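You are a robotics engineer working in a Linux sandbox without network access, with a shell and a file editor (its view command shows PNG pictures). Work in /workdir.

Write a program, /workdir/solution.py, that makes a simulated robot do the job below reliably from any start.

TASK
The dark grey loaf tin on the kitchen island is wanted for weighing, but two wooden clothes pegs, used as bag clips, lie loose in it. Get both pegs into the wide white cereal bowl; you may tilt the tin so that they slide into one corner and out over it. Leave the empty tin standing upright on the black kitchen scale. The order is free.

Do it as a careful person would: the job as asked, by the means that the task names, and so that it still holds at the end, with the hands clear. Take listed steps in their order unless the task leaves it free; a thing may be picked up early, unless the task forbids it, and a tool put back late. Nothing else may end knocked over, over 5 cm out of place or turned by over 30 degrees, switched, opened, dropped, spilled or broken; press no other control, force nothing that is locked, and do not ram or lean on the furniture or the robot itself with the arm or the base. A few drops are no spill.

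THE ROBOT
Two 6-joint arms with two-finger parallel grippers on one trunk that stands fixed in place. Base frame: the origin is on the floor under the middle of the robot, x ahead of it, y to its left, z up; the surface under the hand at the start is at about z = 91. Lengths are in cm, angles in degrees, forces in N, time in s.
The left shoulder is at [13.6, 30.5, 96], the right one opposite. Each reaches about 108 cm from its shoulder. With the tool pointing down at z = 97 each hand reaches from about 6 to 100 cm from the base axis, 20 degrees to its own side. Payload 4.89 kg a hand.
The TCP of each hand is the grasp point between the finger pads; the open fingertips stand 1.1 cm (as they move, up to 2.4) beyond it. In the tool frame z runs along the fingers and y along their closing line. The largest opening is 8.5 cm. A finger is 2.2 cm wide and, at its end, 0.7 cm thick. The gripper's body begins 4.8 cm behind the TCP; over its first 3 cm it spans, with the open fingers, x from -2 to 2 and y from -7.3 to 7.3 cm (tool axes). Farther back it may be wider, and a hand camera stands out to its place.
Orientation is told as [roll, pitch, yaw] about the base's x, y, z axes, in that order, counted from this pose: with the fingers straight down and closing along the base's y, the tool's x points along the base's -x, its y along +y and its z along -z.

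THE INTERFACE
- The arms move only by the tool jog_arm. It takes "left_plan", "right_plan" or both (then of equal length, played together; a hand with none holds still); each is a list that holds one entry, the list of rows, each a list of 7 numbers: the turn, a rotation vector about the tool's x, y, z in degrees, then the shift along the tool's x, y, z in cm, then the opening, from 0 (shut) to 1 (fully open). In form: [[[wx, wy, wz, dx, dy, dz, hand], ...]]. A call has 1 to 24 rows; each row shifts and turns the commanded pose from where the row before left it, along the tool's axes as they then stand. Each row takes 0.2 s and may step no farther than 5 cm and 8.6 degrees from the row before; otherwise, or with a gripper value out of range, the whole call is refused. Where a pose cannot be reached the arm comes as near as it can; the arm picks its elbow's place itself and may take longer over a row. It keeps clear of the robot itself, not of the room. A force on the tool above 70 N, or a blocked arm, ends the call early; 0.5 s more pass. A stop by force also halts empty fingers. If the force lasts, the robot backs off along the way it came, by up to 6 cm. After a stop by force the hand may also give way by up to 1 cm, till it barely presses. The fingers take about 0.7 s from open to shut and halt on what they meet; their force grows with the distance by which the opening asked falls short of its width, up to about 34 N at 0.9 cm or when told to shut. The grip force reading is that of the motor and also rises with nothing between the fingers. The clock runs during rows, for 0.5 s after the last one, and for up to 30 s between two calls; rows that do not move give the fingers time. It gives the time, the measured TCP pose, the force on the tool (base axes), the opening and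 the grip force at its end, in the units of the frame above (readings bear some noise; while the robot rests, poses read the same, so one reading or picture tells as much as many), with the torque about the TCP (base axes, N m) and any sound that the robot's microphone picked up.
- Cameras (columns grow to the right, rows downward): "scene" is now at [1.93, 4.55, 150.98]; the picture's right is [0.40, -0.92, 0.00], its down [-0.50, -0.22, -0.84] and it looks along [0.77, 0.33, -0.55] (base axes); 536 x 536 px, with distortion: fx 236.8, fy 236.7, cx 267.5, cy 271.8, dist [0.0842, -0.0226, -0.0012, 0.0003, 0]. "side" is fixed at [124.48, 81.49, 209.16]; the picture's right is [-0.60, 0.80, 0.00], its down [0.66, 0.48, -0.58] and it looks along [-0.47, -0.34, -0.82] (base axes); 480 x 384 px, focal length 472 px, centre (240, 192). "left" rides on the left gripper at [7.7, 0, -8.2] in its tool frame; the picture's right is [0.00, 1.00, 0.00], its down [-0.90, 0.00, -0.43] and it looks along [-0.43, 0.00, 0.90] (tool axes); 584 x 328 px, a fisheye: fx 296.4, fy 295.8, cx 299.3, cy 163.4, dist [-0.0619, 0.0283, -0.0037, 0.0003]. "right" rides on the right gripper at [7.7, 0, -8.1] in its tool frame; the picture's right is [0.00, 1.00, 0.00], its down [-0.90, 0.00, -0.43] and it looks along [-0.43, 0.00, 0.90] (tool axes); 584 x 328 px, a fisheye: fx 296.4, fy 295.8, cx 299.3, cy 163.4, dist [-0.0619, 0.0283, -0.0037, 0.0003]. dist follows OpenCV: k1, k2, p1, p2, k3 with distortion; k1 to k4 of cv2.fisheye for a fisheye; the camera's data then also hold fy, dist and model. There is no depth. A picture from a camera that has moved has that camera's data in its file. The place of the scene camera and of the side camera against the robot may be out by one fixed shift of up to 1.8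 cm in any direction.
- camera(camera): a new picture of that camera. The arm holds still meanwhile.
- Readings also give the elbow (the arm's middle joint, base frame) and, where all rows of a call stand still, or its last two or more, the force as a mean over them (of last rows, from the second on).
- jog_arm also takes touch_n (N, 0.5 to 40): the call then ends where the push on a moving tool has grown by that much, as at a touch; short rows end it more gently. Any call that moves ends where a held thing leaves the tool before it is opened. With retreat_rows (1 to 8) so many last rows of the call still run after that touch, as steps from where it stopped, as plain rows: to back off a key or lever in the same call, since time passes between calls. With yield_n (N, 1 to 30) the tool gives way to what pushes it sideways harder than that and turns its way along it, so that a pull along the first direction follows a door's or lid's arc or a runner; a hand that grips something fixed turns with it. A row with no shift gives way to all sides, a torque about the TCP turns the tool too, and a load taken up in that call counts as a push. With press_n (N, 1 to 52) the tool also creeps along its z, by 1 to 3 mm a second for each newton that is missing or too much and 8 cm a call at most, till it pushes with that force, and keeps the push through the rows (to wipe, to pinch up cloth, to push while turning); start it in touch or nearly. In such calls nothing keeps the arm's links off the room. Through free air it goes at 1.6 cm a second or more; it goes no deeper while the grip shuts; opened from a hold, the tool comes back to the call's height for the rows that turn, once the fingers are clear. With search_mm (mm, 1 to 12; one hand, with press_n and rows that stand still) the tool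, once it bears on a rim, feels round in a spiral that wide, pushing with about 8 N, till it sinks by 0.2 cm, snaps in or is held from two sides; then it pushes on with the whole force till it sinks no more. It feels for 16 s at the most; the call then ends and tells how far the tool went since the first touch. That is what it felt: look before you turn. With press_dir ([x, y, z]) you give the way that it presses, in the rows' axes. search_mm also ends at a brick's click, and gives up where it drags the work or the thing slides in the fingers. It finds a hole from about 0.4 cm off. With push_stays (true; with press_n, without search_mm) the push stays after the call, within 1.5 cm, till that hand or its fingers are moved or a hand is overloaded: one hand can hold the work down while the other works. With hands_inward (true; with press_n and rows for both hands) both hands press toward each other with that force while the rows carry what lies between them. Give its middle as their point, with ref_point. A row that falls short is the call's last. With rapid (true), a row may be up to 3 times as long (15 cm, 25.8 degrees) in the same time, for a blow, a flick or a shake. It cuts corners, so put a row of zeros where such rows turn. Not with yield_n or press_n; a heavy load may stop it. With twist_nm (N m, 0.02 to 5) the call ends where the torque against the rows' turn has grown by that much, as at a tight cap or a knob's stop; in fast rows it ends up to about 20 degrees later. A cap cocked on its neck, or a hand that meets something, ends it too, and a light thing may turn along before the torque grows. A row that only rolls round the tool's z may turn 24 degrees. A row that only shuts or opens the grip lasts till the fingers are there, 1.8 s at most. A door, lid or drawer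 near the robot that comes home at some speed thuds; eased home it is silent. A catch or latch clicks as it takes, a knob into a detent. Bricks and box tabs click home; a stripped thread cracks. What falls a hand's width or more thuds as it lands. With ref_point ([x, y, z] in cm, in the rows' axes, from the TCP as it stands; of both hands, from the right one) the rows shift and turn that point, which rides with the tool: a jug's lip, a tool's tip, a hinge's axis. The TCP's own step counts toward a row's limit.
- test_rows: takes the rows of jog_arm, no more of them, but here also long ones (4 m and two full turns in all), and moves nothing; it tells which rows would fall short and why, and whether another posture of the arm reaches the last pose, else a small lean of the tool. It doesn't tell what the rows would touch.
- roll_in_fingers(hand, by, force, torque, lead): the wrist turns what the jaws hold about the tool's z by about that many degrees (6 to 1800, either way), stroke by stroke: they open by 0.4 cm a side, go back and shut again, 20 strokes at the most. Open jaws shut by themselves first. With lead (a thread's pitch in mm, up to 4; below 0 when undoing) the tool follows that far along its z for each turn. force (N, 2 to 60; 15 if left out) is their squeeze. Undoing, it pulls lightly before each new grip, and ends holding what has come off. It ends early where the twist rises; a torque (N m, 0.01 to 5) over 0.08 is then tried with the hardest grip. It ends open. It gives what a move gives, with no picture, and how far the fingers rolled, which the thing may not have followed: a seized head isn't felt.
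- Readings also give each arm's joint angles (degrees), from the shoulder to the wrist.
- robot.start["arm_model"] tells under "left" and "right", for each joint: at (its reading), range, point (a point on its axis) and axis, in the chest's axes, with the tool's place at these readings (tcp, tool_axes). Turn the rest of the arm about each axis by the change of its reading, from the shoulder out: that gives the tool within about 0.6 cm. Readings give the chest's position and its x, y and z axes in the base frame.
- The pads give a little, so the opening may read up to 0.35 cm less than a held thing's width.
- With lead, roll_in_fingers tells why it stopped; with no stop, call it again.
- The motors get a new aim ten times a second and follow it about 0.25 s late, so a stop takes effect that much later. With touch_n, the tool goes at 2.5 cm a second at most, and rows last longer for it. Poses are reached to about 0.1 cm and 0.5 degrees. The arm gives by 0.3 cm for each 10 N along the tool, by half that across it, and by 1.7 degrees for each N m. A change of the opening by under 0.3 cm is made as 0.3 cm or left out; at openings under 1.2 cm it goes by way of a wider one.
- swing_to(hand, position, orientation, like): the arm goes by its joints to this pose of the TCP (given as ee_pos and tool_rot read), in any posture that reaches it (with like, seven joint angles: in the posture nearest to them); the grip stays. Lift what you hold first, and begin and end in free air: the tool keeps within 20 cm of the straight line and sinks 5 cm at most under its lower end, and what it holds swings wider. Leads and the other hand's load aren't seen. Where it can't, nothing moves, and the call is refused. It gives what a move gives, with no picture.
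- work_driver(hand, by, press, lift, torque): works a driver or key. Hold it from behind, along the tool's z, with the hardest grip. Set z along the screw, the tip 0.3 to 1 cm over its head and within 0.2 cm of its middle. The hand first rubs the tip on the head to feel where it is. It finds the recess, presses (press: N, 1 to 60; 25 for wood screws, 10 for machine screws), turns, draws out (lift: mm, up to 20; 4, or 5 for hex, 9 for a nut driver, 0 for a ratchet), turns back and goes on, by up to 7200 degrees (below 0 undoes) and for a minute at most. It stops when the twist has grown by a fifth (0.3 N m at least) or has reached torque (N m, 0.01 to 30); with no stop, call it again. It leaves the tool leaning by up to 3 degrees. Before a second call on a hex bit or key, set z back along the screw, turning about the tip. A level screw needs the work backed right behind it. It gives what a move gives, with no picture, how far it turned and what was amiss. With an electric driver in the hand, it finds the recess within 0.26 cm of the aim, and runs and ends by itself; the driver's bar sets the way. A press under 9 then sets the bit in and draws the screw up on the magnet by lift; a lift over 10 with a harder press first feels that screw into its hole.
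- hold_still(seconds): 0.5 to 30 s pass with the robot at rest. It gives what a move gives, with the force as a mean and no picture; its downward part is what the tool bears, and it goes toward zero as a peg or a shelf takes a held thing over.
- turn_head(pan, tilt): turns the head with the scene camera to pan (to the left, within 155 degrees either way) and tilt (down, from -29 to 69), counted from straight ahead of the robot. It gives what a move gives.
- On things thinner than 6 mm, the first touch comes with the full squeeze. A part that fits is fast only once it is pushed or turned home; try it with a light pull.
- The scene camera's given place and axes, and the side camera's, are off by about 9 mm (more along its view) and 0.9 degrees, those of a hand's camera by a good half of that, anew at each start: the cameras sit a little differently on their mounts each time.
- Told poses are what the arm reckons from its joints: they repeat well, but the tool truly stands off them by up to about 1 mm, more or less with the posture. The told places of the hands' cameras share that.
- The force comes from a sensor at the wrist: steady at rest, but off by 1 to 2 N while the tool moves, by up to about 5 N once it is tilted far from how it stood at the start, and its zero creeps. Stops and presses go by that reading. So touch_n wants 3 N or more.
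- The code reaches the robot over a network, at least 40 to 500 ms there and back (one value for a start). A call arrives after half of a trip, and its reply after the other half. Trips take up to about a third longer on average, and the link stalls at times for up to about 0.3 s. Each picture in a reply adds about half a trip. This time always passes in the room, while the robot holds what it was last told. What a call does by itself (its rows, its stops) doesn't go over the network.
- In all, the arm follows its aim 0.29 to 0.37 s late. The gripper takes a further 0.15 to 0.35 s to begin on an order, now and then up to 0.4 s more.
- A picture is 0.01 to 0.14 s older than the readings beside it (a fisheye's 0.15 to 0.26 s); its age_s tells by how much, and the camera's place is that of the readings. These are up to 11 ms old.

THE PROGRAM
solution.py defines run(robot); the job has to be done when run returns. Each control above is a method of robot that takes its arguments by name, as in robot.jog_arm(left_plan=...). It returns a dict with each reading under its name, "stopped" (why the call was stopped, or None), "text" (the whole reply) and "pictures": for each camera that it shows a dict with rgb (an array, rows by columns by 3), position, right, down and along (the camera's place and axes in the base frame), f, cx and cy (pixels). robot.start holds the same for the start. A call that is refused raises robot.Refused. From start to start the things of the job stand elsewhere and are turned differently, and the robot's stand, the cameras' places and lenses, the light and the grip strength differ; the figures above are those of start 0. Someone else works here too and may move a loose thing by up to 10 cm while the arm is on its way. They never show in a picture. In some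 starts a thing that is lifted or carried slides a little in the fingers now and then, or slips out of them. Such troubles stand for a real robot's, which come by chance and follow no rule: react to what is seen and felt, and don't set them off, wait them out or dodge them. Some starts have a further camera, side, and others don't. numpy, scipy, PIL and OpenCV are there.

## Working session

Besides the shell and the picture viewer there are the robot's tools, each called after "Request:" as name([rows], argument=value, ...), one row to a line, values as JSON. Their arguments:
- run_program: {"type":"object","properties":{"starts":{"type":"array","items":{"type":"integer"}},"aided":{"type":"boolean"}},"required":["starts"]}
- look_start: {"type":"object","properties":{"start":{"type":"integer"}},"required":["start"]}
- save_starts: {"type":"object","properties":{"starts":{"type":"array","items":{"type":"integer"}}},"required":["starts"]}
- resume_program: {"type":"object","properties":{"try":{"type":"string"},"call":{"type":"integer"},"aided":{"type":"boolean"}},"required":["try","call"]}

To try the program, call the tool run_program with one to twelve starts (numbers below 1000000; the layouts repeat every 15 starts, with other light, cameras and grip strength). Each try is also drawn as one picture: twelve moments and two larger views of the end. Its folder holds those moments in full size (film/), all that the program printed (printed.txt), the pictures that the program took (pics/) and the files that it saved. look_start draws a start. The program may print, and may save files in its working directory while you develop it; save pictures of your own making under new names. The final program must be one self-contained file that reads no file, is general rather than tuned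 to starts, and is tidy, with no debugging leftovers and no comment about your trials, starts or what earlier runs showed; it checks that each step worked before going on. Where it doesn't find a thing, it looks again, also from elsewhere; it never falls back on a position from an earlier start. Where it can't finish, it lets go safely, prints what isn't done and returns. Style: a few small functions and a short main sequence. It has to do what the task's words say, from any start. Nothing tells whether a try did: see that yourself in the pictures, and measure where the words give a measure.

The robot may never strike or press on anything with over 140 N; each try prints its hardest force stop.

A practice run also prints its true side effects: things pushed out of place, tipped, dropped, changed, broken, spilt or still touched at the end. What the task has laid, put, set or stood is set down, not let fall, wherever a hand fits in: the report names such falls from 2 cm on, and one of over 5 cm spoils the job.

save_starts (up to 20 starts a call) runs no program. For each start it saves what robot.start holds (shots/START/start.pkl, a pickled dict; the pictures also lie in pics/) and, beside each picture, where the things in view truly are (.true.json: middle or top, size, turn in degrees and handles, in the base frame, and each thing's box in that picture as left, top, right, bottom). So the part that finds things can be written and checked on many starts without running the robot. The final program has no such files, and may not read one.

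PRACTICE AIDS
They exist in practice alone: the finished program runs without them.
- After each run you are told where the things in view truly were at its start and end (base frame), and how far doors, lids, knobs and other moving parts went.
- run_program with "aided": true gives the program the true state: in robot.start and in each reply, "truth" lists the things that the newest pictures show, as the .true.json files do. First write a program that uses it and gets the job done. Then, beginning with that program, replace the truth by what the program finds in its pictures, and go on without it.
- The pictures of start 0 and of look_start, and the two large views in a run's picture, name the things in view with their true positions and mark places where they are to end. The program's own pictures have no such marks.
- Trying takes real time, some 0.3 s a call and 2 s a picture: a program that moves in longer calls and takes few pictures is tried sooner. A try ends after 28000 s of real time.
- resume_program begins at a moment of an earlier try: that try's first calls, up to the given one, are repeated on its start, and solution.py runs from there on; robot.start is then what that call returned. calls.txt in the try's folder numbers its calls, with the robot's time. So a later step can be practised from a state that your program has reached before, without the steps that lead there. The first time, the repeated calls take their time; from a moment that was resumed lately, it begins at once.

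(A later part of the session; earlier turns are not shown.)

```bash
cd /workdir && cat solution.py | sed -n 1,360p
```

```text
"""Put the two clothes pegs from the loaf tin into the cereal bowl and stand the tin on the kitchen scale.

The left arm does the work and its hand camera does the looking. Lengths are in cm, angles in degrees.
"""
import itertools
from collections import namedtuple
from functools import cached_property

import cv2
import numpy as np
from numpy.linalg import norm
from scipy.ndimage import map_coordinates
from scipy.optimize import least_squares
from scipy.spatial.transform import Rotation

UP = np.array([0.0, 0.0, 1.0])
DOWN = np.diag([-1.0, 1.0, -1.0])  # the tool's axes with the fingers straight down
ARM_BASE = np.array([6.0, 42.0, 96.0])
CAMERA = np.array([7.7, 0.0, -8.2])  # in the tool's frame, as is GAZE
GAZE = np.array([-0.25, 0.0, 0.968])  # the middle of the picture's part that the fingers leave free
FARTHEST_AIM = 100
FULL_OPENING, FINGERTIP = 8.5, 2.3
COUNTER = 91.0
PEG_TOP = COUNTER + 1.3
TWO_PEGS_AREA = 12.5  # the least that two pegs side by side cover, in square cm
OVER_RIMS = COUNTER + 12
OVER_ALL = COUNTER + 21

# Where the camera is aimed to search the counter, as (x, y, heading of the hand).
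STATIONS = [(75, 35, -90), (65, 10, 0), (100, 40, -90), (75, 5, -90)]
FURTHER_STATIONS = [(60, 50, -45), (90, 55, -135), (95, 15, -45), (55, -10, 0)]

Pose = namedtuple("Pose", "p R")
Shape = namedtuple("Shape", "name height rim foot outward flange white")
Fit = namedtuple("Fit", "pose quality seen")
Strip = namedtuple("Strip", "pose length width area")


class Trouble(Exception):
    """A step that cannot be finished."""


# Geometry

def turn(axis, degrees):
    return Rotation.from_rotvec(np.radians(degrees) * np.asarray(axis, float)).as_matrix()


def placed(pose, points):
    return pose.p + np.asarray(points) @ pose.R.T


def compose(outer, inner):
    return Pose(placed(outer, inner.p), outer.R @ inner.R)


def inverse(pose):
    return Pose(-pose.R.T @ pose.p, pose.R.T)


def shifted(pose, shift):
    return Pose(pose.p + shift, pose.R)


def at_height(pose, z):
    return shifted(pose, (z - pose.p[2]) * UP)


def apart(a, b):
    return norm((a.p - b.p)[:2])


def bearing(direction):
    return np.degrees(np.arctan2(direction[1], direction[0]))


def away_from_base(point):
    """The level direction from the arm's base to a point."""
    return turn(UP, bearing(point - ARM_BASE))[:, 0]


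def upright(pose, z):
    return Pose(at_height(pose, z).p, turn(UP, bearing(pose.R[:, 0])))


def pointing_down(along):
    """Fingers down with the tool's x on a line, the way round that suits the left wrist."""
    return turn(UP, (bearing(along) + 150) % 180 - 150) @ DOWN


def make_shape(name, length, width, height, corner, taper, flange=0, white=False):
    """The outline of an upright thing with rounded corners, about the middle of its foot."""
    core = np.array([length / 2 - corner, width / 2 - corner, 0])
    angle = np.linspace(0, 2 * np.pi, 3600, endpoint=False)
    ray = np.c_[np.cos(angle), np.sin(angle), 0 * angle]
    ring = np.sign(ray + 1e-9) * core + corner * ray
    way = np.r_[0, np.cumsum(norm(np.diff(ring, axis=0, append=ring[:1]), axis=1))]
    evenly = np.linspace(0, way[-1], 96, endpoint=False)
    ring = np.stack([np.interp(evenly, way[:-1], c, period=way[-1]) for c in ring.T], axis=1)
    outward = (ring - np.clip(ring, -core, core)) / corner
    rim, foot = ring + height * UP, ring - taper * outward
    if flange:
        inner = rim - flange * outward
        rim, foot, outward = np.r_[rim, inner], np.r_[foot, inner], np.r_[outward, outward]
    return Shape(name, height, rim, foot, outward, flange, white)


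TIN = make_shape("tin", 24.8, 12.8, 7, 1.5, 1.8, flange=0.7)
BOWL = make_shape("bowl", 14.9, 14.9, 6.1, 7.45, 5, white=True)
SCALE = make_shape("scale", 19.9, 15.8, 3, 2.0, 0.8)  # its x points to the display


def gripper_boxes(opening):
    """The fingers, knuckles and palm as (x, y, z) ranges in the tool's frame, for the side of positive y."""
    half = opening / 2
    return np.array([[(-1.1, 1.1), (half - 0.1, half + 1.5), (-5, 2.4)],
                     [(-1.6, 1.6), (half - 0.1, half + 2.8), (-6, -1.4)],
                     [(-1.8, 1.8), (0, 7.3), (-7, -4.0)]])


# Seeing

class View:
    """A hand camera picture with the geometry to go between it and the room."""

    def __init__(self, picture, tool, opening, mount):
        self.cam, self.tool, self.opening = picture, tool, opening
        self.rgb = cv2.GaussianBlur(picture["rgb"].astype(np.float32), (0, 0), 0.8) + 8
        self.set_mount(mount)
        most, least = self.rgb.max(2), self.rgb.min(2)
        greyish = (least > 0.7 * most) & ~self.hidden()
        bright = greyish & (most >= np.percentile(most[greyish], 70))
        self.rgb /= np.median(self.rgb[bright], axis=0)

    def set_mount(self, mount):
        told = np.column_stack([self.cam[k] for k in ("right", "down", "along")])
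        self.eye = self.cam["position"] + told @ mount[:3]
        self.axes = told @ turn(mount[3:], 1)
        return self

    def bend(self, angle):
        return angle * np.polyval([*self.cam["dist"][::-1], 1], angle ** 2)

    def pixels(self, points):
        x, y, z = np.moveaxis((points - self.eye) @ self.axes, -1, 0)
        r = np.hypot(x, y) + 1e-9
        k = self.bend(np.minimum(np.arctan2(r, z), 1.5)) / r
        return np.stack([self.cam["cx"] + self.cam["f"] * k * x, self.cam["cy"] + self.cam["fy"] * k * y], -1)

    def on_counter(self, pixels):
        xy = (pixels - [self.cam["cx"], self.cam["cy"]]) / [self.cam["f"], self.cam["fy"]]
        r = norm(xy, axis=1) + 1e-9
        angles = np.linspace(0, 1.5, 300)
        angle = np.interp(r, self.bend(angles), angles)
        rays = np.c_[xy * (np.sin(angle) / r)[:, None], np.cos(angle)] @ self.axes.T
        return self.eye + rays * ((COUNTER - self.eye[2]) / np.minimum(rays[:, 2], -1e-3))[:, None]

    def sample(self, image, points):
        uv = self.pixels(points)
        return map_coordinates(image, [uv[..., 1], uv[..., 0]], order=1, cval=np.nan)

    def hidden(self, tin=None):
        """The pixels that show the lens's dark corners, the gripper or a tin at the given pose."""
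        rows, cols = np.indices(self.rgb.shape[:2])
        mask = (np.hypot(cols - self.cam["cx"], rows - self.cam["cy"]) > self.cam["f"] * 0.98).astype(np.uint8)
        solids = [placed(self.tool, np.array(list(itertools.product(*box))) * [1, side, 1])
                  for box in gripper_boxes(self.opening) for side in (-1, 1)]
        if tin is not None:
            solids.append(placed(tin, np.r_[TIN.rim + 0.5 * TIN.outward, TIN.foot]))
        for solid in solids:
            cv2.fillConvexPoly(mask, cv2.convexHull(self.pixels(solid).astype(np.int32)), 1)
        return cv2.dilate(mask, np.ones((7, 7))) > 0


def level_grid(middle, half, cell, z):
    x, y = np.meshgrid(*(c + np.arange(-half, half, cell) for c in middle[:2]))
    return np.dstack([x, y, np.full_like(x, z)])


def speckle_map(view, grid):
    """The fine pattern of the bare counter on a level grid; NaN where something else is seen."""
    soft = cv2.GaussianBlur(view.rgb, (0, 0), 3)
    bare = (soft.min(2) > 0.55) & (soft.min(2) > 0.8 * soft.max(2)) & ~view.hidden()
    plan = view.sample(np.where(bare, np.log(view.rgb.mean(2)), np.nan), grid)
    known = np.isfinite(plan) & (norm(grid - view.eye, axis=2) < 1.6 * (view.eye[2] - COUNTER))
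    plan, weight = np.where(known, plan, 0).astype(np.float32), known.astype(np.float32)
    fine, coarse = (cv2.GaussianBlur(plan, (0, 0), s) / (cv2.GaussianBlur(weight, (0, 0), s) + 1e-6) for s in (1, 8))
    return np.where(known, np.clip(fine - coarse, -0.15, 0.15), np.nan)


def speckle_matches(views, half=18, slack=22):
    """For each pair of views, the pixels that show the same patches of the counter."""
    grid = level_grid(np.mean(STATIONS, axis=0), 52, 0.15, COUNTER)
    for (a, map_a), (b, map_b) in itertools.combinations([(v, speckle_map(v, grid)) for v in views], 2):
        both, map_b, found = np.isfinite(map_a + map_b), np.nan_to_num(map_b), []
        for i, j in itertools.product(range(half + slack, len(grid) - half - slack, half), repeat=2):
            patch, area = (np.s_[i - r:i + r + 1, j - r:j + r + 1] for r in (half, half + slack))
            if both[patch].mean() > 0.9:
                likeness = cv2.matchTemplate(map_b[area], np.nan_to_num(map_a[patch]), cv2.TM_CCOEFF_NORMED)
                _, best, _, (dj, di) = cv2.minMaxLoc(likeness)
                if best > 0.55:
                    found.append([a.pixels(grid[i, j]), b.pixels(grid[i + di - slack, j + dj - slack])])
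        if found:
            yield a, b, np.array(found)


def calibrate(views):
    """The camera's shift and turn on its mount that make the views of the counter agree."""
    matches = list(speckle_matches(views))

    def misfit(mount):
        gaps = [(a.set_mount(mount).on_counter(uv[:, 0]) - b.set_mount(mount).on_counter(uv[:, 1])).ravel()
                for a, b, uv in matches]
        return np.concatenate(gaps + [0.1 * mount])

    rough = least_squares(misfit, np.zeros(6), loss="soft_l1", f_scale=0.2).x
    return least_squares(misfit, rough, loss="cauchy", f_scale=0.1).x


def shading(view, shape):
    """A picture in which the thing is darker than what lies round it."""
    if not shape.white:
        return np.log(view.rgb.max(2)) / 0.3
    size = int(2.2 * view.cam["f"] / (view.eye[2] - COUNTER)) | 1
    least = view.rgb.min(2)
    smooth = cv2.morphologyEx(least, cv2.MORPH_OPEN, cv2.getStructuringElement(cv2.MORPH_ELLIPSE, (size, size)))
    cream = np.clip(cv2.GaussianBlur(np.log(view.rgb[..., 1] / view.rgb[..., 2]), (0, 0), 1.5), -0.03, 0.08)
    return -(np.log(least * smooth) + 3 * cream) / 0.25


def edge_evidence(view, shape, shade, places, turns, gap, every):
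    """For each trial pose and outline point: 1 for a clear edge, 0 for none, NaN where unseen."""
    rim, foot, outward = (part[::every] @ turns.transpose(0, 2, 1) for part in (shape.rim, shape.foot, shape.outward))
    wall, edge = rim - foot, rim + places[:, None]
    if not shape.white:
        wall_shows = np.sum((edge - view.eye) * np.cross(np.cross(outward, wall), wall), axis=-1) > 0
        edge = edge - wall * wall_shows[..., None]
    step = np.tanh(view.sample(shade, edge + gap * outward) - view.sample(shade, edge - gap * outward))
    may_shine = shape.flange and gap < 0.5
    return np.maximum(step, -0.5 * step if may_shine else -0.3)


def fit_outline(view, shape, guess, spread, cover=None, in_hand=False):
    """The pose that fits the outline best, within a spread of shifts and turns along the guess's axes."""
    shade = shading(view, shape)
    shade[view.hidden(cover)] = np.nan
    pivot = placed(inverse(guess), view.tool.p) if in_hand else np.zeros(3)

    def judge(trials, gap, every=1):
        turns = guess.R @ Rotation.from_rotvec(trials[:, 3:], degrees=True).as_matrix()
        places = placed(guess, trials[:, :3] + pivot) - turns @ pivot
        evidence = edge_evidence(view, shape, shade, places, turns, gap, every)
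        return np.nan_to_num(evidence, nan=0.55 * in_hand).mean(1), evidence, places, turns

    rng = np.random.default_rng(0)
    spread, gap = np.array(spread, float), 0.6 if shape.white else 1.0
    jitter = np.minimum(spread / 2, gap * np.array([1, 1, 0.5, 3, 3, 6]))
    count = int(np.clip(np.prod(np.maximum(1, 2 * spread / (jitter + 1e-9))), 3000, 40000))
    trials = rng.uniform(-1, 1, (count, 6)) * spread
    trials = trials[np.argsort(-judge(trials, gap, len(shape.rim) // 40 | 1)[0])]
    best = trials[np.sort(np.unique(trials[:, :3] // (2.5 * jitter[:3] + 1e-9), axis=0, return_index=True)[1])]
    for shrink in 0.78 ** np.arange(12):
        best = best[:max(2, int(30 * shrink)), None]
        steps = rng.normal(size=(len(best), 400 // len(best), 6)) * jitter * shrink
        trials = np.clip(np.concatenate([best, best + steps], axis=1), -spread, spread)
        scores = judge(trials.reshape(-1, 6), max(0.2, gap * shrink))[0].reshape(len(best), -1)
        best = trials[np.arange(len(best)), scores.argmax(1)][np.argsort(-scores.max(1))]
    _, (evidence,), (place,), (rotation,) = judge(best[:1], 0.25)
    seen = np.isfinite(evidence)
    return Fit(Pose(place, rotation), np.nansum(evidence) / max(1, seen.sum()), seen.mean())


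def score(fit):
    return fit.quality * fit.seen


def locate_bowl(view, guess):
    fit = fit_outline(view, BOWL, guess, [12, 12, 0, 0, 0, 0])
    return fit.pose if fit.quality > 0.55 and fit.seen > 0.4 else None


def locate_tin(view, guess):
    """The tin near a guess: on the counter, on the scale, or leaning from one to the other."""
    fit = max((fit_outline(view, TIN, upright(guess, z), [12, 12, 0, 0, 0, 40])
               for z in (COUNTER, COUNTER + SCALE.height)), key=score)
    leaning = fit_outline(view, TIN, upright(fit.pose, COUNTER + 1.5), [2.5, 2.5, 1.5, 20, 12, 6])
    if score(leaning) > score(fit) + 0.1:
        fit = leaning
    return fit.pose if fit.quality > 0.5 and fit.seen > 0.4 else None


def locate_scale(view, guess, tin):
    """The scale near a guess, even if partly under the tin; its pale display tells which way it faces."""
    fit = fit_outline(view, SCALE, guess, [12, 12, 0, 0, 0, 30], cover=tin)
    display = np.array(list(itertools.product(np.linspace(7.3, 8.5, 5), np.linspace(-3, 1.5, 15), [SCALE.height])))
    ways = [Pose(fit.pose.p, fit.pose.R @ turn(UP, angle)) for angle in (0, 180)]
    paleness = [np.median(np.nan_to_num(view.sample(view.rgb[..., 1], placed(way, display)))) for way in ways]
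    shows = max(paleness) > 1.3 * min(paleness)
    return ways[np.argmax(paleness)] if shows and fit.quality > 0.6 and fit.seen > 0.15 else None


def wooden_strips(view, middle, half):
    """The patches of a peg's colour near a place."""
    red, green, blue = np.moveaxis(view.rgb, 2, 0)
    wood = (red > 0.15) & (blue < 0.72 * red) & (blue > 0.2 * red) & (green > 0.55 * red) & (green < 0.9 * red)
    grid = level_grid(middle, half, 0.1, PEG_TOP)
    plan = (view.sample((wood & ~view.hidden()).astype(np.float32), grid) > 0.5).astype(np.uint8)
    plan = cv2.morphologyEx(plan, cv2.MORPH_CLOSE, cv2.getStructuringElement(cv2.MORPH_ELLIPSE, (7, 7)))
    for contour in cv2.findContours(plan, cv2.RETR_EXTERNAL, cv2.CHAIN_APPROX_SIMPLE)[0]:
        (col, row), (a, b), angle = cv2.minAreaRect(contour)
        area = cv2.contourArea(contour) / 100
        if area > 2:
            pose = Pose(grid[0, 0] + [col / 10, row / 10, 0], turn(UP, angle + 90 * (b > a)))
            yield Strip(pose, max(a, b) / 10, min(a, b) / 10, area)


def is_one_peg(strip):
    return 5.8 < strip.length < 8.5 and 0.8 < strip.width < 2.2


def single_pegs(view, middle, half):
    """The poses of the lone pegs near a place, the nearest first."""
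    poses = [strip.pose for strip in wooden_strips(view, middle, half) if is_one_peg(strip)]
    return sorted(poses, key=lambda pose: norm(pose.p - middle))


def inside(shape, pose, point):
    offset = placed(inverse(pose), point)
    return bool(np.all(np.sum((offset - shape.rim) * shape.outward, axis=1) < -0.5))


# Moving

class Arm:
    """One arm with its gripper and hand camera."""

    def __init__(self, robot, side):
        self.robot, self.side, self.reply = robot, side, robot.start
        self.asked_opening, self.mount, self.gripped_at = FULL_OPENING, np.zeros(6), None

    @property
    def pose(self):
        tool_rot = Rotation.from_euler("xyz", self.reply[f"{self.side}_tool_rot"], degrees=True)
        return Pose(np.array(self.reply[f"{self.side}_ee_pos"]), tool_rot.as_matrix() @ DOWN)

    @property
    def opening(self):
        return self.reply[f"{self.side}_opening"]

    @property
    def holds(self):
        return self.asked_opening == 0 and self.opening > 0.3

    def rows(self, start, goal, step):
        a, b = (Rotation.from_matrix(pose.R @ DOWN).as_rotvec(degrees=True) for pose in (start, goal))
        count = int(max(norm(goal.p - start.p), norm(b - a) / 2) / step) + 1
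        turns = Rotation.from_rotvec(np.linspace(a, b, count + 1), degrees=True).as_matrix() @ DOWN
        return [np.r_[Rotation.from_matrix(before.T @ after).as_rotvec(degrees=True),
                      before.T @ (goal.p - start.p) / count, self.asked_opening / FULL_OPENING].tolist()
                for before, after in zip(turns, turns[1:])]
```

```bash
cd /workdir && cat solution.py | sed -n 360,720p
```

```text
                for before, after in zip(turns, turns[1:])]

    def play(self, rows, **guard):
        for i in range(0, len(rows), 24):
            self.reply = self.robot.jog_arm(**{f"{self.side}_plan": [rows[i:i + 24]]}, **guard)
            if self.reply["stopped"]:
                return False
        return True

    def move(self, goal, step=4.0, **guard):
        """Go straight to a pose; False if stopped on the way."""
        return self.play(self.rows(self.pose, goal, step), **guard)

    def rise(self, z):
        if self.pose.p[2] < z - 0.5:
            self.move(at_height(self.pose, z), step=2.5)

    def set_opening(self, opening):
        self.asked_opening = opening
        self.play([[0] * 6 + [opening / FULL_OPENING]] * 3)

    def grip(self):
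        self.set_opening(0)
        self.gripped_at = self.pose

    def reaches(self, *path):
        rows = [row for start, goal in zip((self.pose, *path), path) for row in self.rows(start, goal, 15)]
        return "every row is in reach" in self.robot.test_rows(**{f"{self.side}_plan": [rows]})["text"]

    def reachable(self, goal, pivot=(0, 0, 0)):
        """The goal, leaned outward about a point of the tool's frame as little as the reach allows."""
        out = away_from_base(goal.p)
        for lean in range(0, 50, 5):
            leaned = turn(np.cross(out, UP), lean) @ goal.R
            pose = Pose(placed(goal, pivot) - leaned @ pivot, leaned)
            if self.reaches(shifted(pose, 2 * out)):
                return pose
        raise Trouble("a place is out of reach")

    def look(self):
        self.reply = self.robot.hold_still(seconds=0.5)
        return View(self.robot.camera(camera=self.side)["pictures"][self.side], self.pose, self.opening, self.mount)

    def look_at(self, point, rotation, distance):
        aim = CAMERA + distance * GAZE
        point = point - max(0, norm(point - ARM_BASE) - FARTHEST_AIM) * away_from_base(point)
        self.rise(OVER_ALL)
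        self.move(self.reachable(Pose(point - rotation @ aim, rotation), aim))
        return self.look()


class Scene:
    """Where the things are, kept up to date by looking."""

    def __init__(self, arm):
        self.arm, self.known = arm, {}

    def survey(self, stations):
        spots = [Pose(np.array([x, y, COUNTER]), turn(UP, heading)) for x, y, heading in stations]
        return [(spot, self.arm.look_at(spot.p, spot.R @ DOWN, 45)) for spot in spots]

    @cached_property
    def overview(self):
        """The first survey, which also tells how the camera sits on its mount."""
        self.arm.set_opening(0)
        views = self.survey(STATIONS)
        self.arm.mount = calibrate([view for _, view in views])
        return [(spot, view.set_mount(self.arm.mount)) for spot, view in views]

    def surveys(self):
        yield self.overview
        yield self.survey(FURTHER_STATIONS)
        yield self.survey(STATIONS)

    def guesses(self, shape):
        """Where a thing was last seen, then its likeliest places in ever more views of the counter."""
        if shape.name in self.known:
            yield self.known[shape.name]
        for views in self.surveys():
            fits = [fit_outline(view, shape, spot, [32, 32, 0, 0, 0, 0 if shape.white else 90]) for spot, view in views]
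            yield from (fit.pose for fit in sorted(fits, key=score, reverse=True) if score(fit) > 0.35)

    def locate(self, shape, view, guess):
        if shape is SCALE:
            pose = locate_scale(view, guess, self.known.get(TIN.name))
        else:
            pose = (locate_tin if shape is TIN else locate_bowl)(view, guess)
        if pose is not None:
            self.known[shape.name] = pose
        return pose

    def find(self, shape):
        """A thing's pose from a close look, and that view."""
        for guess in self.guesses(shape):
            for _ in range(3):
                view = self.arm.look_at(guess.p + shape.height * UP, pointing_down(guess.R[:, 1]), 33 - shape.height)
                pose = self.locate(shape, view, guess)
                if pose is None:
                    break
                if apart(pose, guess) < 3:
                    return pose, view
                guess = pose
        raise Trouble(f"the {shape.name} was not found")

    def contents(self, shape):
        """What there is of wood in the tin or the bowl, the nearest to its middle first."""
        pose, view = self.find(shape)
        strips = [strip for strip in wooden_strips(view, pose.p, 13) if inside(shape, pose, strip.pose.p)]
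        return sorted(strips, key=lambda strip: apart(strip.pose, pose))

    def stray_peg(self):
        """A peg outside the bowl that two views from different sides show at the same place."""
        bowl, tin = self.known[BOWL.name], self.known[TIN.name]
        between = [(*(bowl.p + tin.p)[:2] / 2, heading) for heading in (-90, 0)]
        for station in between + STATIONS + FURTHER_STATIONS:
            (spot, view), = self.survey([station])
            for guess in single_pegs(view, spot.p, 35):
                if not inside(BOWL, bowl, guess.p):
                    close = self.arm.look_at(guess.p, pointing_down(guess.R[:, 0]), 32)
                    for peg in single_pegs(close, guess.p, 8):
                        if apart(peg, guess) < 1.2:
                            return peg
        raise Trouble("a peg was not found")


# The pegs

def feel_down(arm, pose):
    """Lower the hand at a place until it touches; False if that is well above the height of a peg."""
    clear = arm.move(at_height(pose, PEG_TOP + FINGERTIP + 2), step=0.5, touch_n=5)
    if clear:
        arm.move(at_height(pose, COUNTER + 1), step=0.3, touch_n=4)
    return clear


def hover_over(arm, point, along, opening):
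    hover = arm.reachable(at_height(Pose(point, pointing_down(along)), OVER_RIMS))
    arm.set_opening(opening)
    arm.move(at_height(hover, OVER_ALL))
    arm.move(hover)
    return hover


def way_to_room(strips, tin):
    """None if the open fingers fit on both sides of the first peg, else the side that has more room."""
    peg, across = strips[0].pose, strips[0].pose.R[:, 1]
    near = [other.pose.p for other in strips[1:] if apart(other.pose, peg) < 3.5]
    if is_one_peg(strips[0]) and not near and all(inside(TIN, tin, peg.p + way * across) for way in (-4, 4)):
        return None
    return across * np.copysign(1, across @ (peg.p - near[0] if near else tin.p - peg.p))


def drag_peg(arm, strip, way):
    """Bear on a peg's edge with the shut fingers and draw it a little along the floor."""
    if feel_down(arm, hover_over(arm, strip.pose.p + (strip.width / 2 - 0.3) * way, way, 0)):
        arm.move(shifted(arm.pose, 2.2 * way), step=0.3, press_n=4)


def pick_peg(arm, peg):
    """Take a peg across its middle, just off the floor that it lies on; False if it is not held then."""
    hover = hover_over(arm, peg.p, peg.R[:, 0], 3.4)
    again = single_pegs(arm.look(), peg.p, 8)
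    if not again or apart(again[0], peg) > 1:
        return False
    feel_down(arm, Pose(again[0].p, hover.R))
    if arm.pose.p[2] - FINGERTIP > PEG_TOP - 0.4:
        return False
    arm.move(shifted(arm.pose, 0.35 * UP))
    arm.grip()
    arm.rise(OVER_RIMS)
    return arm.holds


def free_spot(bowl, others, hand):
    """Where to hover over the bowl, so that the peg comes to lie beside any other."""
    rotation = pointing_down(others[0].pose.R[:, 0] if others else hand.R[:, 0])
    across = (others[0].pose.p - bowl.p) @ rotation[:, 1] if others else 1.2
    return at_height(Pose(bowl.p + (across - np.copysign(2.4, across)) * rotation[:, 1], rotation), OVER_RIMS)


def lay_peg(scene, others):
    """Carry the held peg over the bowl, lower it until it touches and let go."""
    arm, bowl = scene.arm, scene.known[BOWL.name]
    spot = shifted(free_spot(bowl, others, arm.pose), -bowl.p)
    for _ in range(5):
        hover = arm.reachable(shifted(spot, bowl.p))
        arm.move(hover)
        before, bowl = bowl, scene.locate(BOWL, arm.look(), bowl) or scene.find(BOWL)[0]
        if not arm.holds:
            return
        if apart(bowl, before) > 1 or apart(arm.pose, hover) > 1:
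            continue
        if feel_down(arm, hover):
            arm.set_opening(arm.opening + 0.8)
            return
        arm.rise(OVER_RIMS)
    raise Trouble("a peg could not be lowered into the bowl")


def move_pegs(scene):
    for _ in range(12):
        in_bowl, in_tin = scene.contents(BOWL), scene.contents(TIN)
        if not in_tin and (len(in_bowl) > 1 or sum(strip.area for strip in in_bowl) > TWO_PEGS_AREA):
            return
        way = way_to_room(in_tin, scene.known[TIN.name]) if in_tin else None
        if way is not None:
            drag_peg(scene.arm, in_tin[0], way)
        elif pick_peg(scene.arm, in_tin[0].pose if in_tin else scene.stray_peg()):
            lay_peg(scene, in_bowl)
    raise Trouble("a peg could not be picked up")


# The tin

WALL_LEAN = 13
# The hand's pitch along the wall, how far back from the middle it crosses the rim, and its depth below the rim.
WALL_GRIPS = [(40, 1.5, 2.4), (44, 2.0, 2.1), (44, 3.0, 2.1)]
CARRY_HEIGHT = COUNTER + SCALE.height + 3
MOST_SAG = 1.8


def on_pan(scale, tin):
    """The pose of the tin on the middle of the pan, lengthwise to the display, turned as little as may be."""
    quarter = np.copysign(90, scale.R[:, 1] @ tin.R[:, 0])
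    return compose(scale, Pose(np.array([-1.5, 0, SCALE.height]), turn(UP, quarter)))


def wall_grip(arm, tin, goal):
    """The tool's pose in the tin's frame for a grip on its near long wall that reaches both places.

    The fingers go as deep as the palm allows, so that the pads' length bears the tin's overhang.
    """
    ahead, aside = np.sign((tin.p - ARM_BASE) @ tin.R[:, :2]) * [1, -1]
    near_goals = [shifted(goal, -short * away_from_base(goal.p)) for short in (0, 1, 2)]
    for near_goal, (pitch, back, depth) in itertools.product(near_goals, WALL_GRIPS):
        rotation = turn([1, 0, 0], -aside * WALL_LEAN) @ turn([0, 1, 0], -ahead * pitch) @ np.diag([ahead, -ahead, -1])
        on_rim = np.array([-ahead * back, aside * 5.9, TIN.height])
        grip = Pose(on_rim - depth * rotation[:, 2] / rotation[2, 2], rotation)
        if arm.reaches(*(compose(upright(pose, CARRY_HEIGHT), grip) for pose in (tin, near_goal))):
            return grip
    raise Trouble("the tin or the scale is out of reach")


def way_out(tool):
    """Two poses that lead away from a grip: up the slope of the wall between the fingers, then backward."""
    slope = UP - tool.R[2, 1] * tool.R[:, 1]
    above = shifted(tool, 7 * slope / norm(slope))
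    return above, shifted(above, -10 * tool.R[:, 2])


def has_stayed(arm, tin, slack):
    """Whether a new look shows the tin where it was, to within some cm and five times as many degrees."""
    now, quality, _ = fit_outline(arm.look(), TIN, tin, [12, 12, 0, 0, 0, 40])
    return quality > 0.4 and apart(now, tin) < slack and now.R[:, 0] @ tin.R[:, 0] > np.cos(np.radians(5 * slack))


def take_tin(arm, tin, grip):
    """Shut the fingers on the tin's wall; False if the tin has moved or is not held."""
    grasp = compose(tin, grip)
    arm.set_opening(3.5)
    for pose in reversed(way_out(grasp)):
        arm.move(pose)
    if has_stayed(arm, tin, 1):
        arm.move(grasp, step=0.5, touch_n=6)
    if norm(arm.pose.p - grasp.p) < 0.8:
        arm.grip()
    return arm.holds and arm.opening < 1.6 and has_stayed(arm, tin, 2.5)


def carry_tin(scene, grip):
    """Bring the tin over the pan in stages; False if it slides far in the fingers or meets something."""
    arm = scene.arm
    stage = upright(compose(arm.pose, inverse(grip)), CARRY_HEIGHT)
    arm.move(compose(stage, grip), step=1)
    for _ in range(12):
        view = arm.look()
        if not arm.holds:
            return False
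        tin = fit_outline(view, TIN, compose(view.tool, inverse(grip)), [2.5, 0.5, 2.5, 18, 12, 3], in_hand=True).pose
        scene.known[TIN.name] = tin
        goal = at_height(on_pan(scene.known[SCALE.name], stage), CARRY_HEIGHT)
        if apart(stage, goal) < 1:
            scale = scene.locate(SCALE, view, scene.known[SCALE.name])
            if scale is None or apart(stage, on_pan(scale, stage)) < 1:
                return scale is not None
            goal = at_height(on_pan(scale, stage), CARRY_HEIGHT)
        stage = Pose(stage.p + (goal.p - stage.p) / np.ceil(apart(stage, goal) / 12), goal.R)
        sagged = placed(tin, TIN.foot)[:, 2].min() < CARRY_HEIGHT - MOST_SAG
        if sagged or not arm.move(compose(stage, grip), step=0.5, touch_n=4):
            return False
    return False


def set_down(arm, depth):
    """Lower the hand until what it holds is borne from below; False if nothing is there."""
    return not arm.move(shifted(arm.pose, -depth * UP), step=0.2, touch_n=7)


def release(arm):
    arm.set_opening(3.5)
    for pose in way_out(arm.pose):
        arm.move(pose, step=2)


def put_back(arm):
    """Stand whatever is held where it was taken from, and draw the hand back."""
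    if arm.holds:
        arm.move(at_height(arm.gripped_at, max(arm.pose.p[2], arm.gripped_at.p[2])), step=2.5)
        set_down(arm, arm.pose.p[2] - arm.gripped_at.p[2] + SCALE.height)
    release(arm)


def stands_on_pan(scene, tin):
    scale = scene.known.get(SCALE.name)
    return scale is not None and tin.R[2, 2] > 0.997 and norm((tin.p - on_pan(scale, tin).p) * [1, 1, 2]) < 2.8


def move_tin(scene):
    arm = scene.arm
    for _ in range(6):
        if scene.contents(TIN):
            raise Trouble("the tin is not empty")
        tin = scene.known[TIN.name]
        if stands_on_pan(scene, tin):
            return
        scale, _ = scene.find(SCALE)
        grip = wall_grip(arm, tin, on_pan(scale, tin))
        if take_tin(arm, tin, grip) and carry_tin(scene, grip) and set_down(arm, 6):
            release(arm)
        else:
            put_back(arm)
    raise Trouble("the tin could not be stood on the pan")


# The job

def attempt(step, scene, job):
    """Do one step of the job; where it fails, let go safely and say so."""
    try:
        step(scene)
        print(f"Done: {job}.")
    except (Trouble, scene.arm.robot.Refused) as trouble:
        put_back(scene.arm)
        scene.arm.rise(OVER_ALL)
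        print(f"Not done: {job}, as {trouble}.")


def run(robot):
    idle = Arm(robot, "right")
    idle.move(Pose(np.array([idle.pose.p[0], -35, idle.pose.p[2] + 5]), idle.pose.R))
    scene = Scene(Arm(robot, "left"))
    attempt(move_pegs, scene, "both pegs into the bowl")
    attempt(move_tin, scene, "the empty tin upright onto the scale")
```

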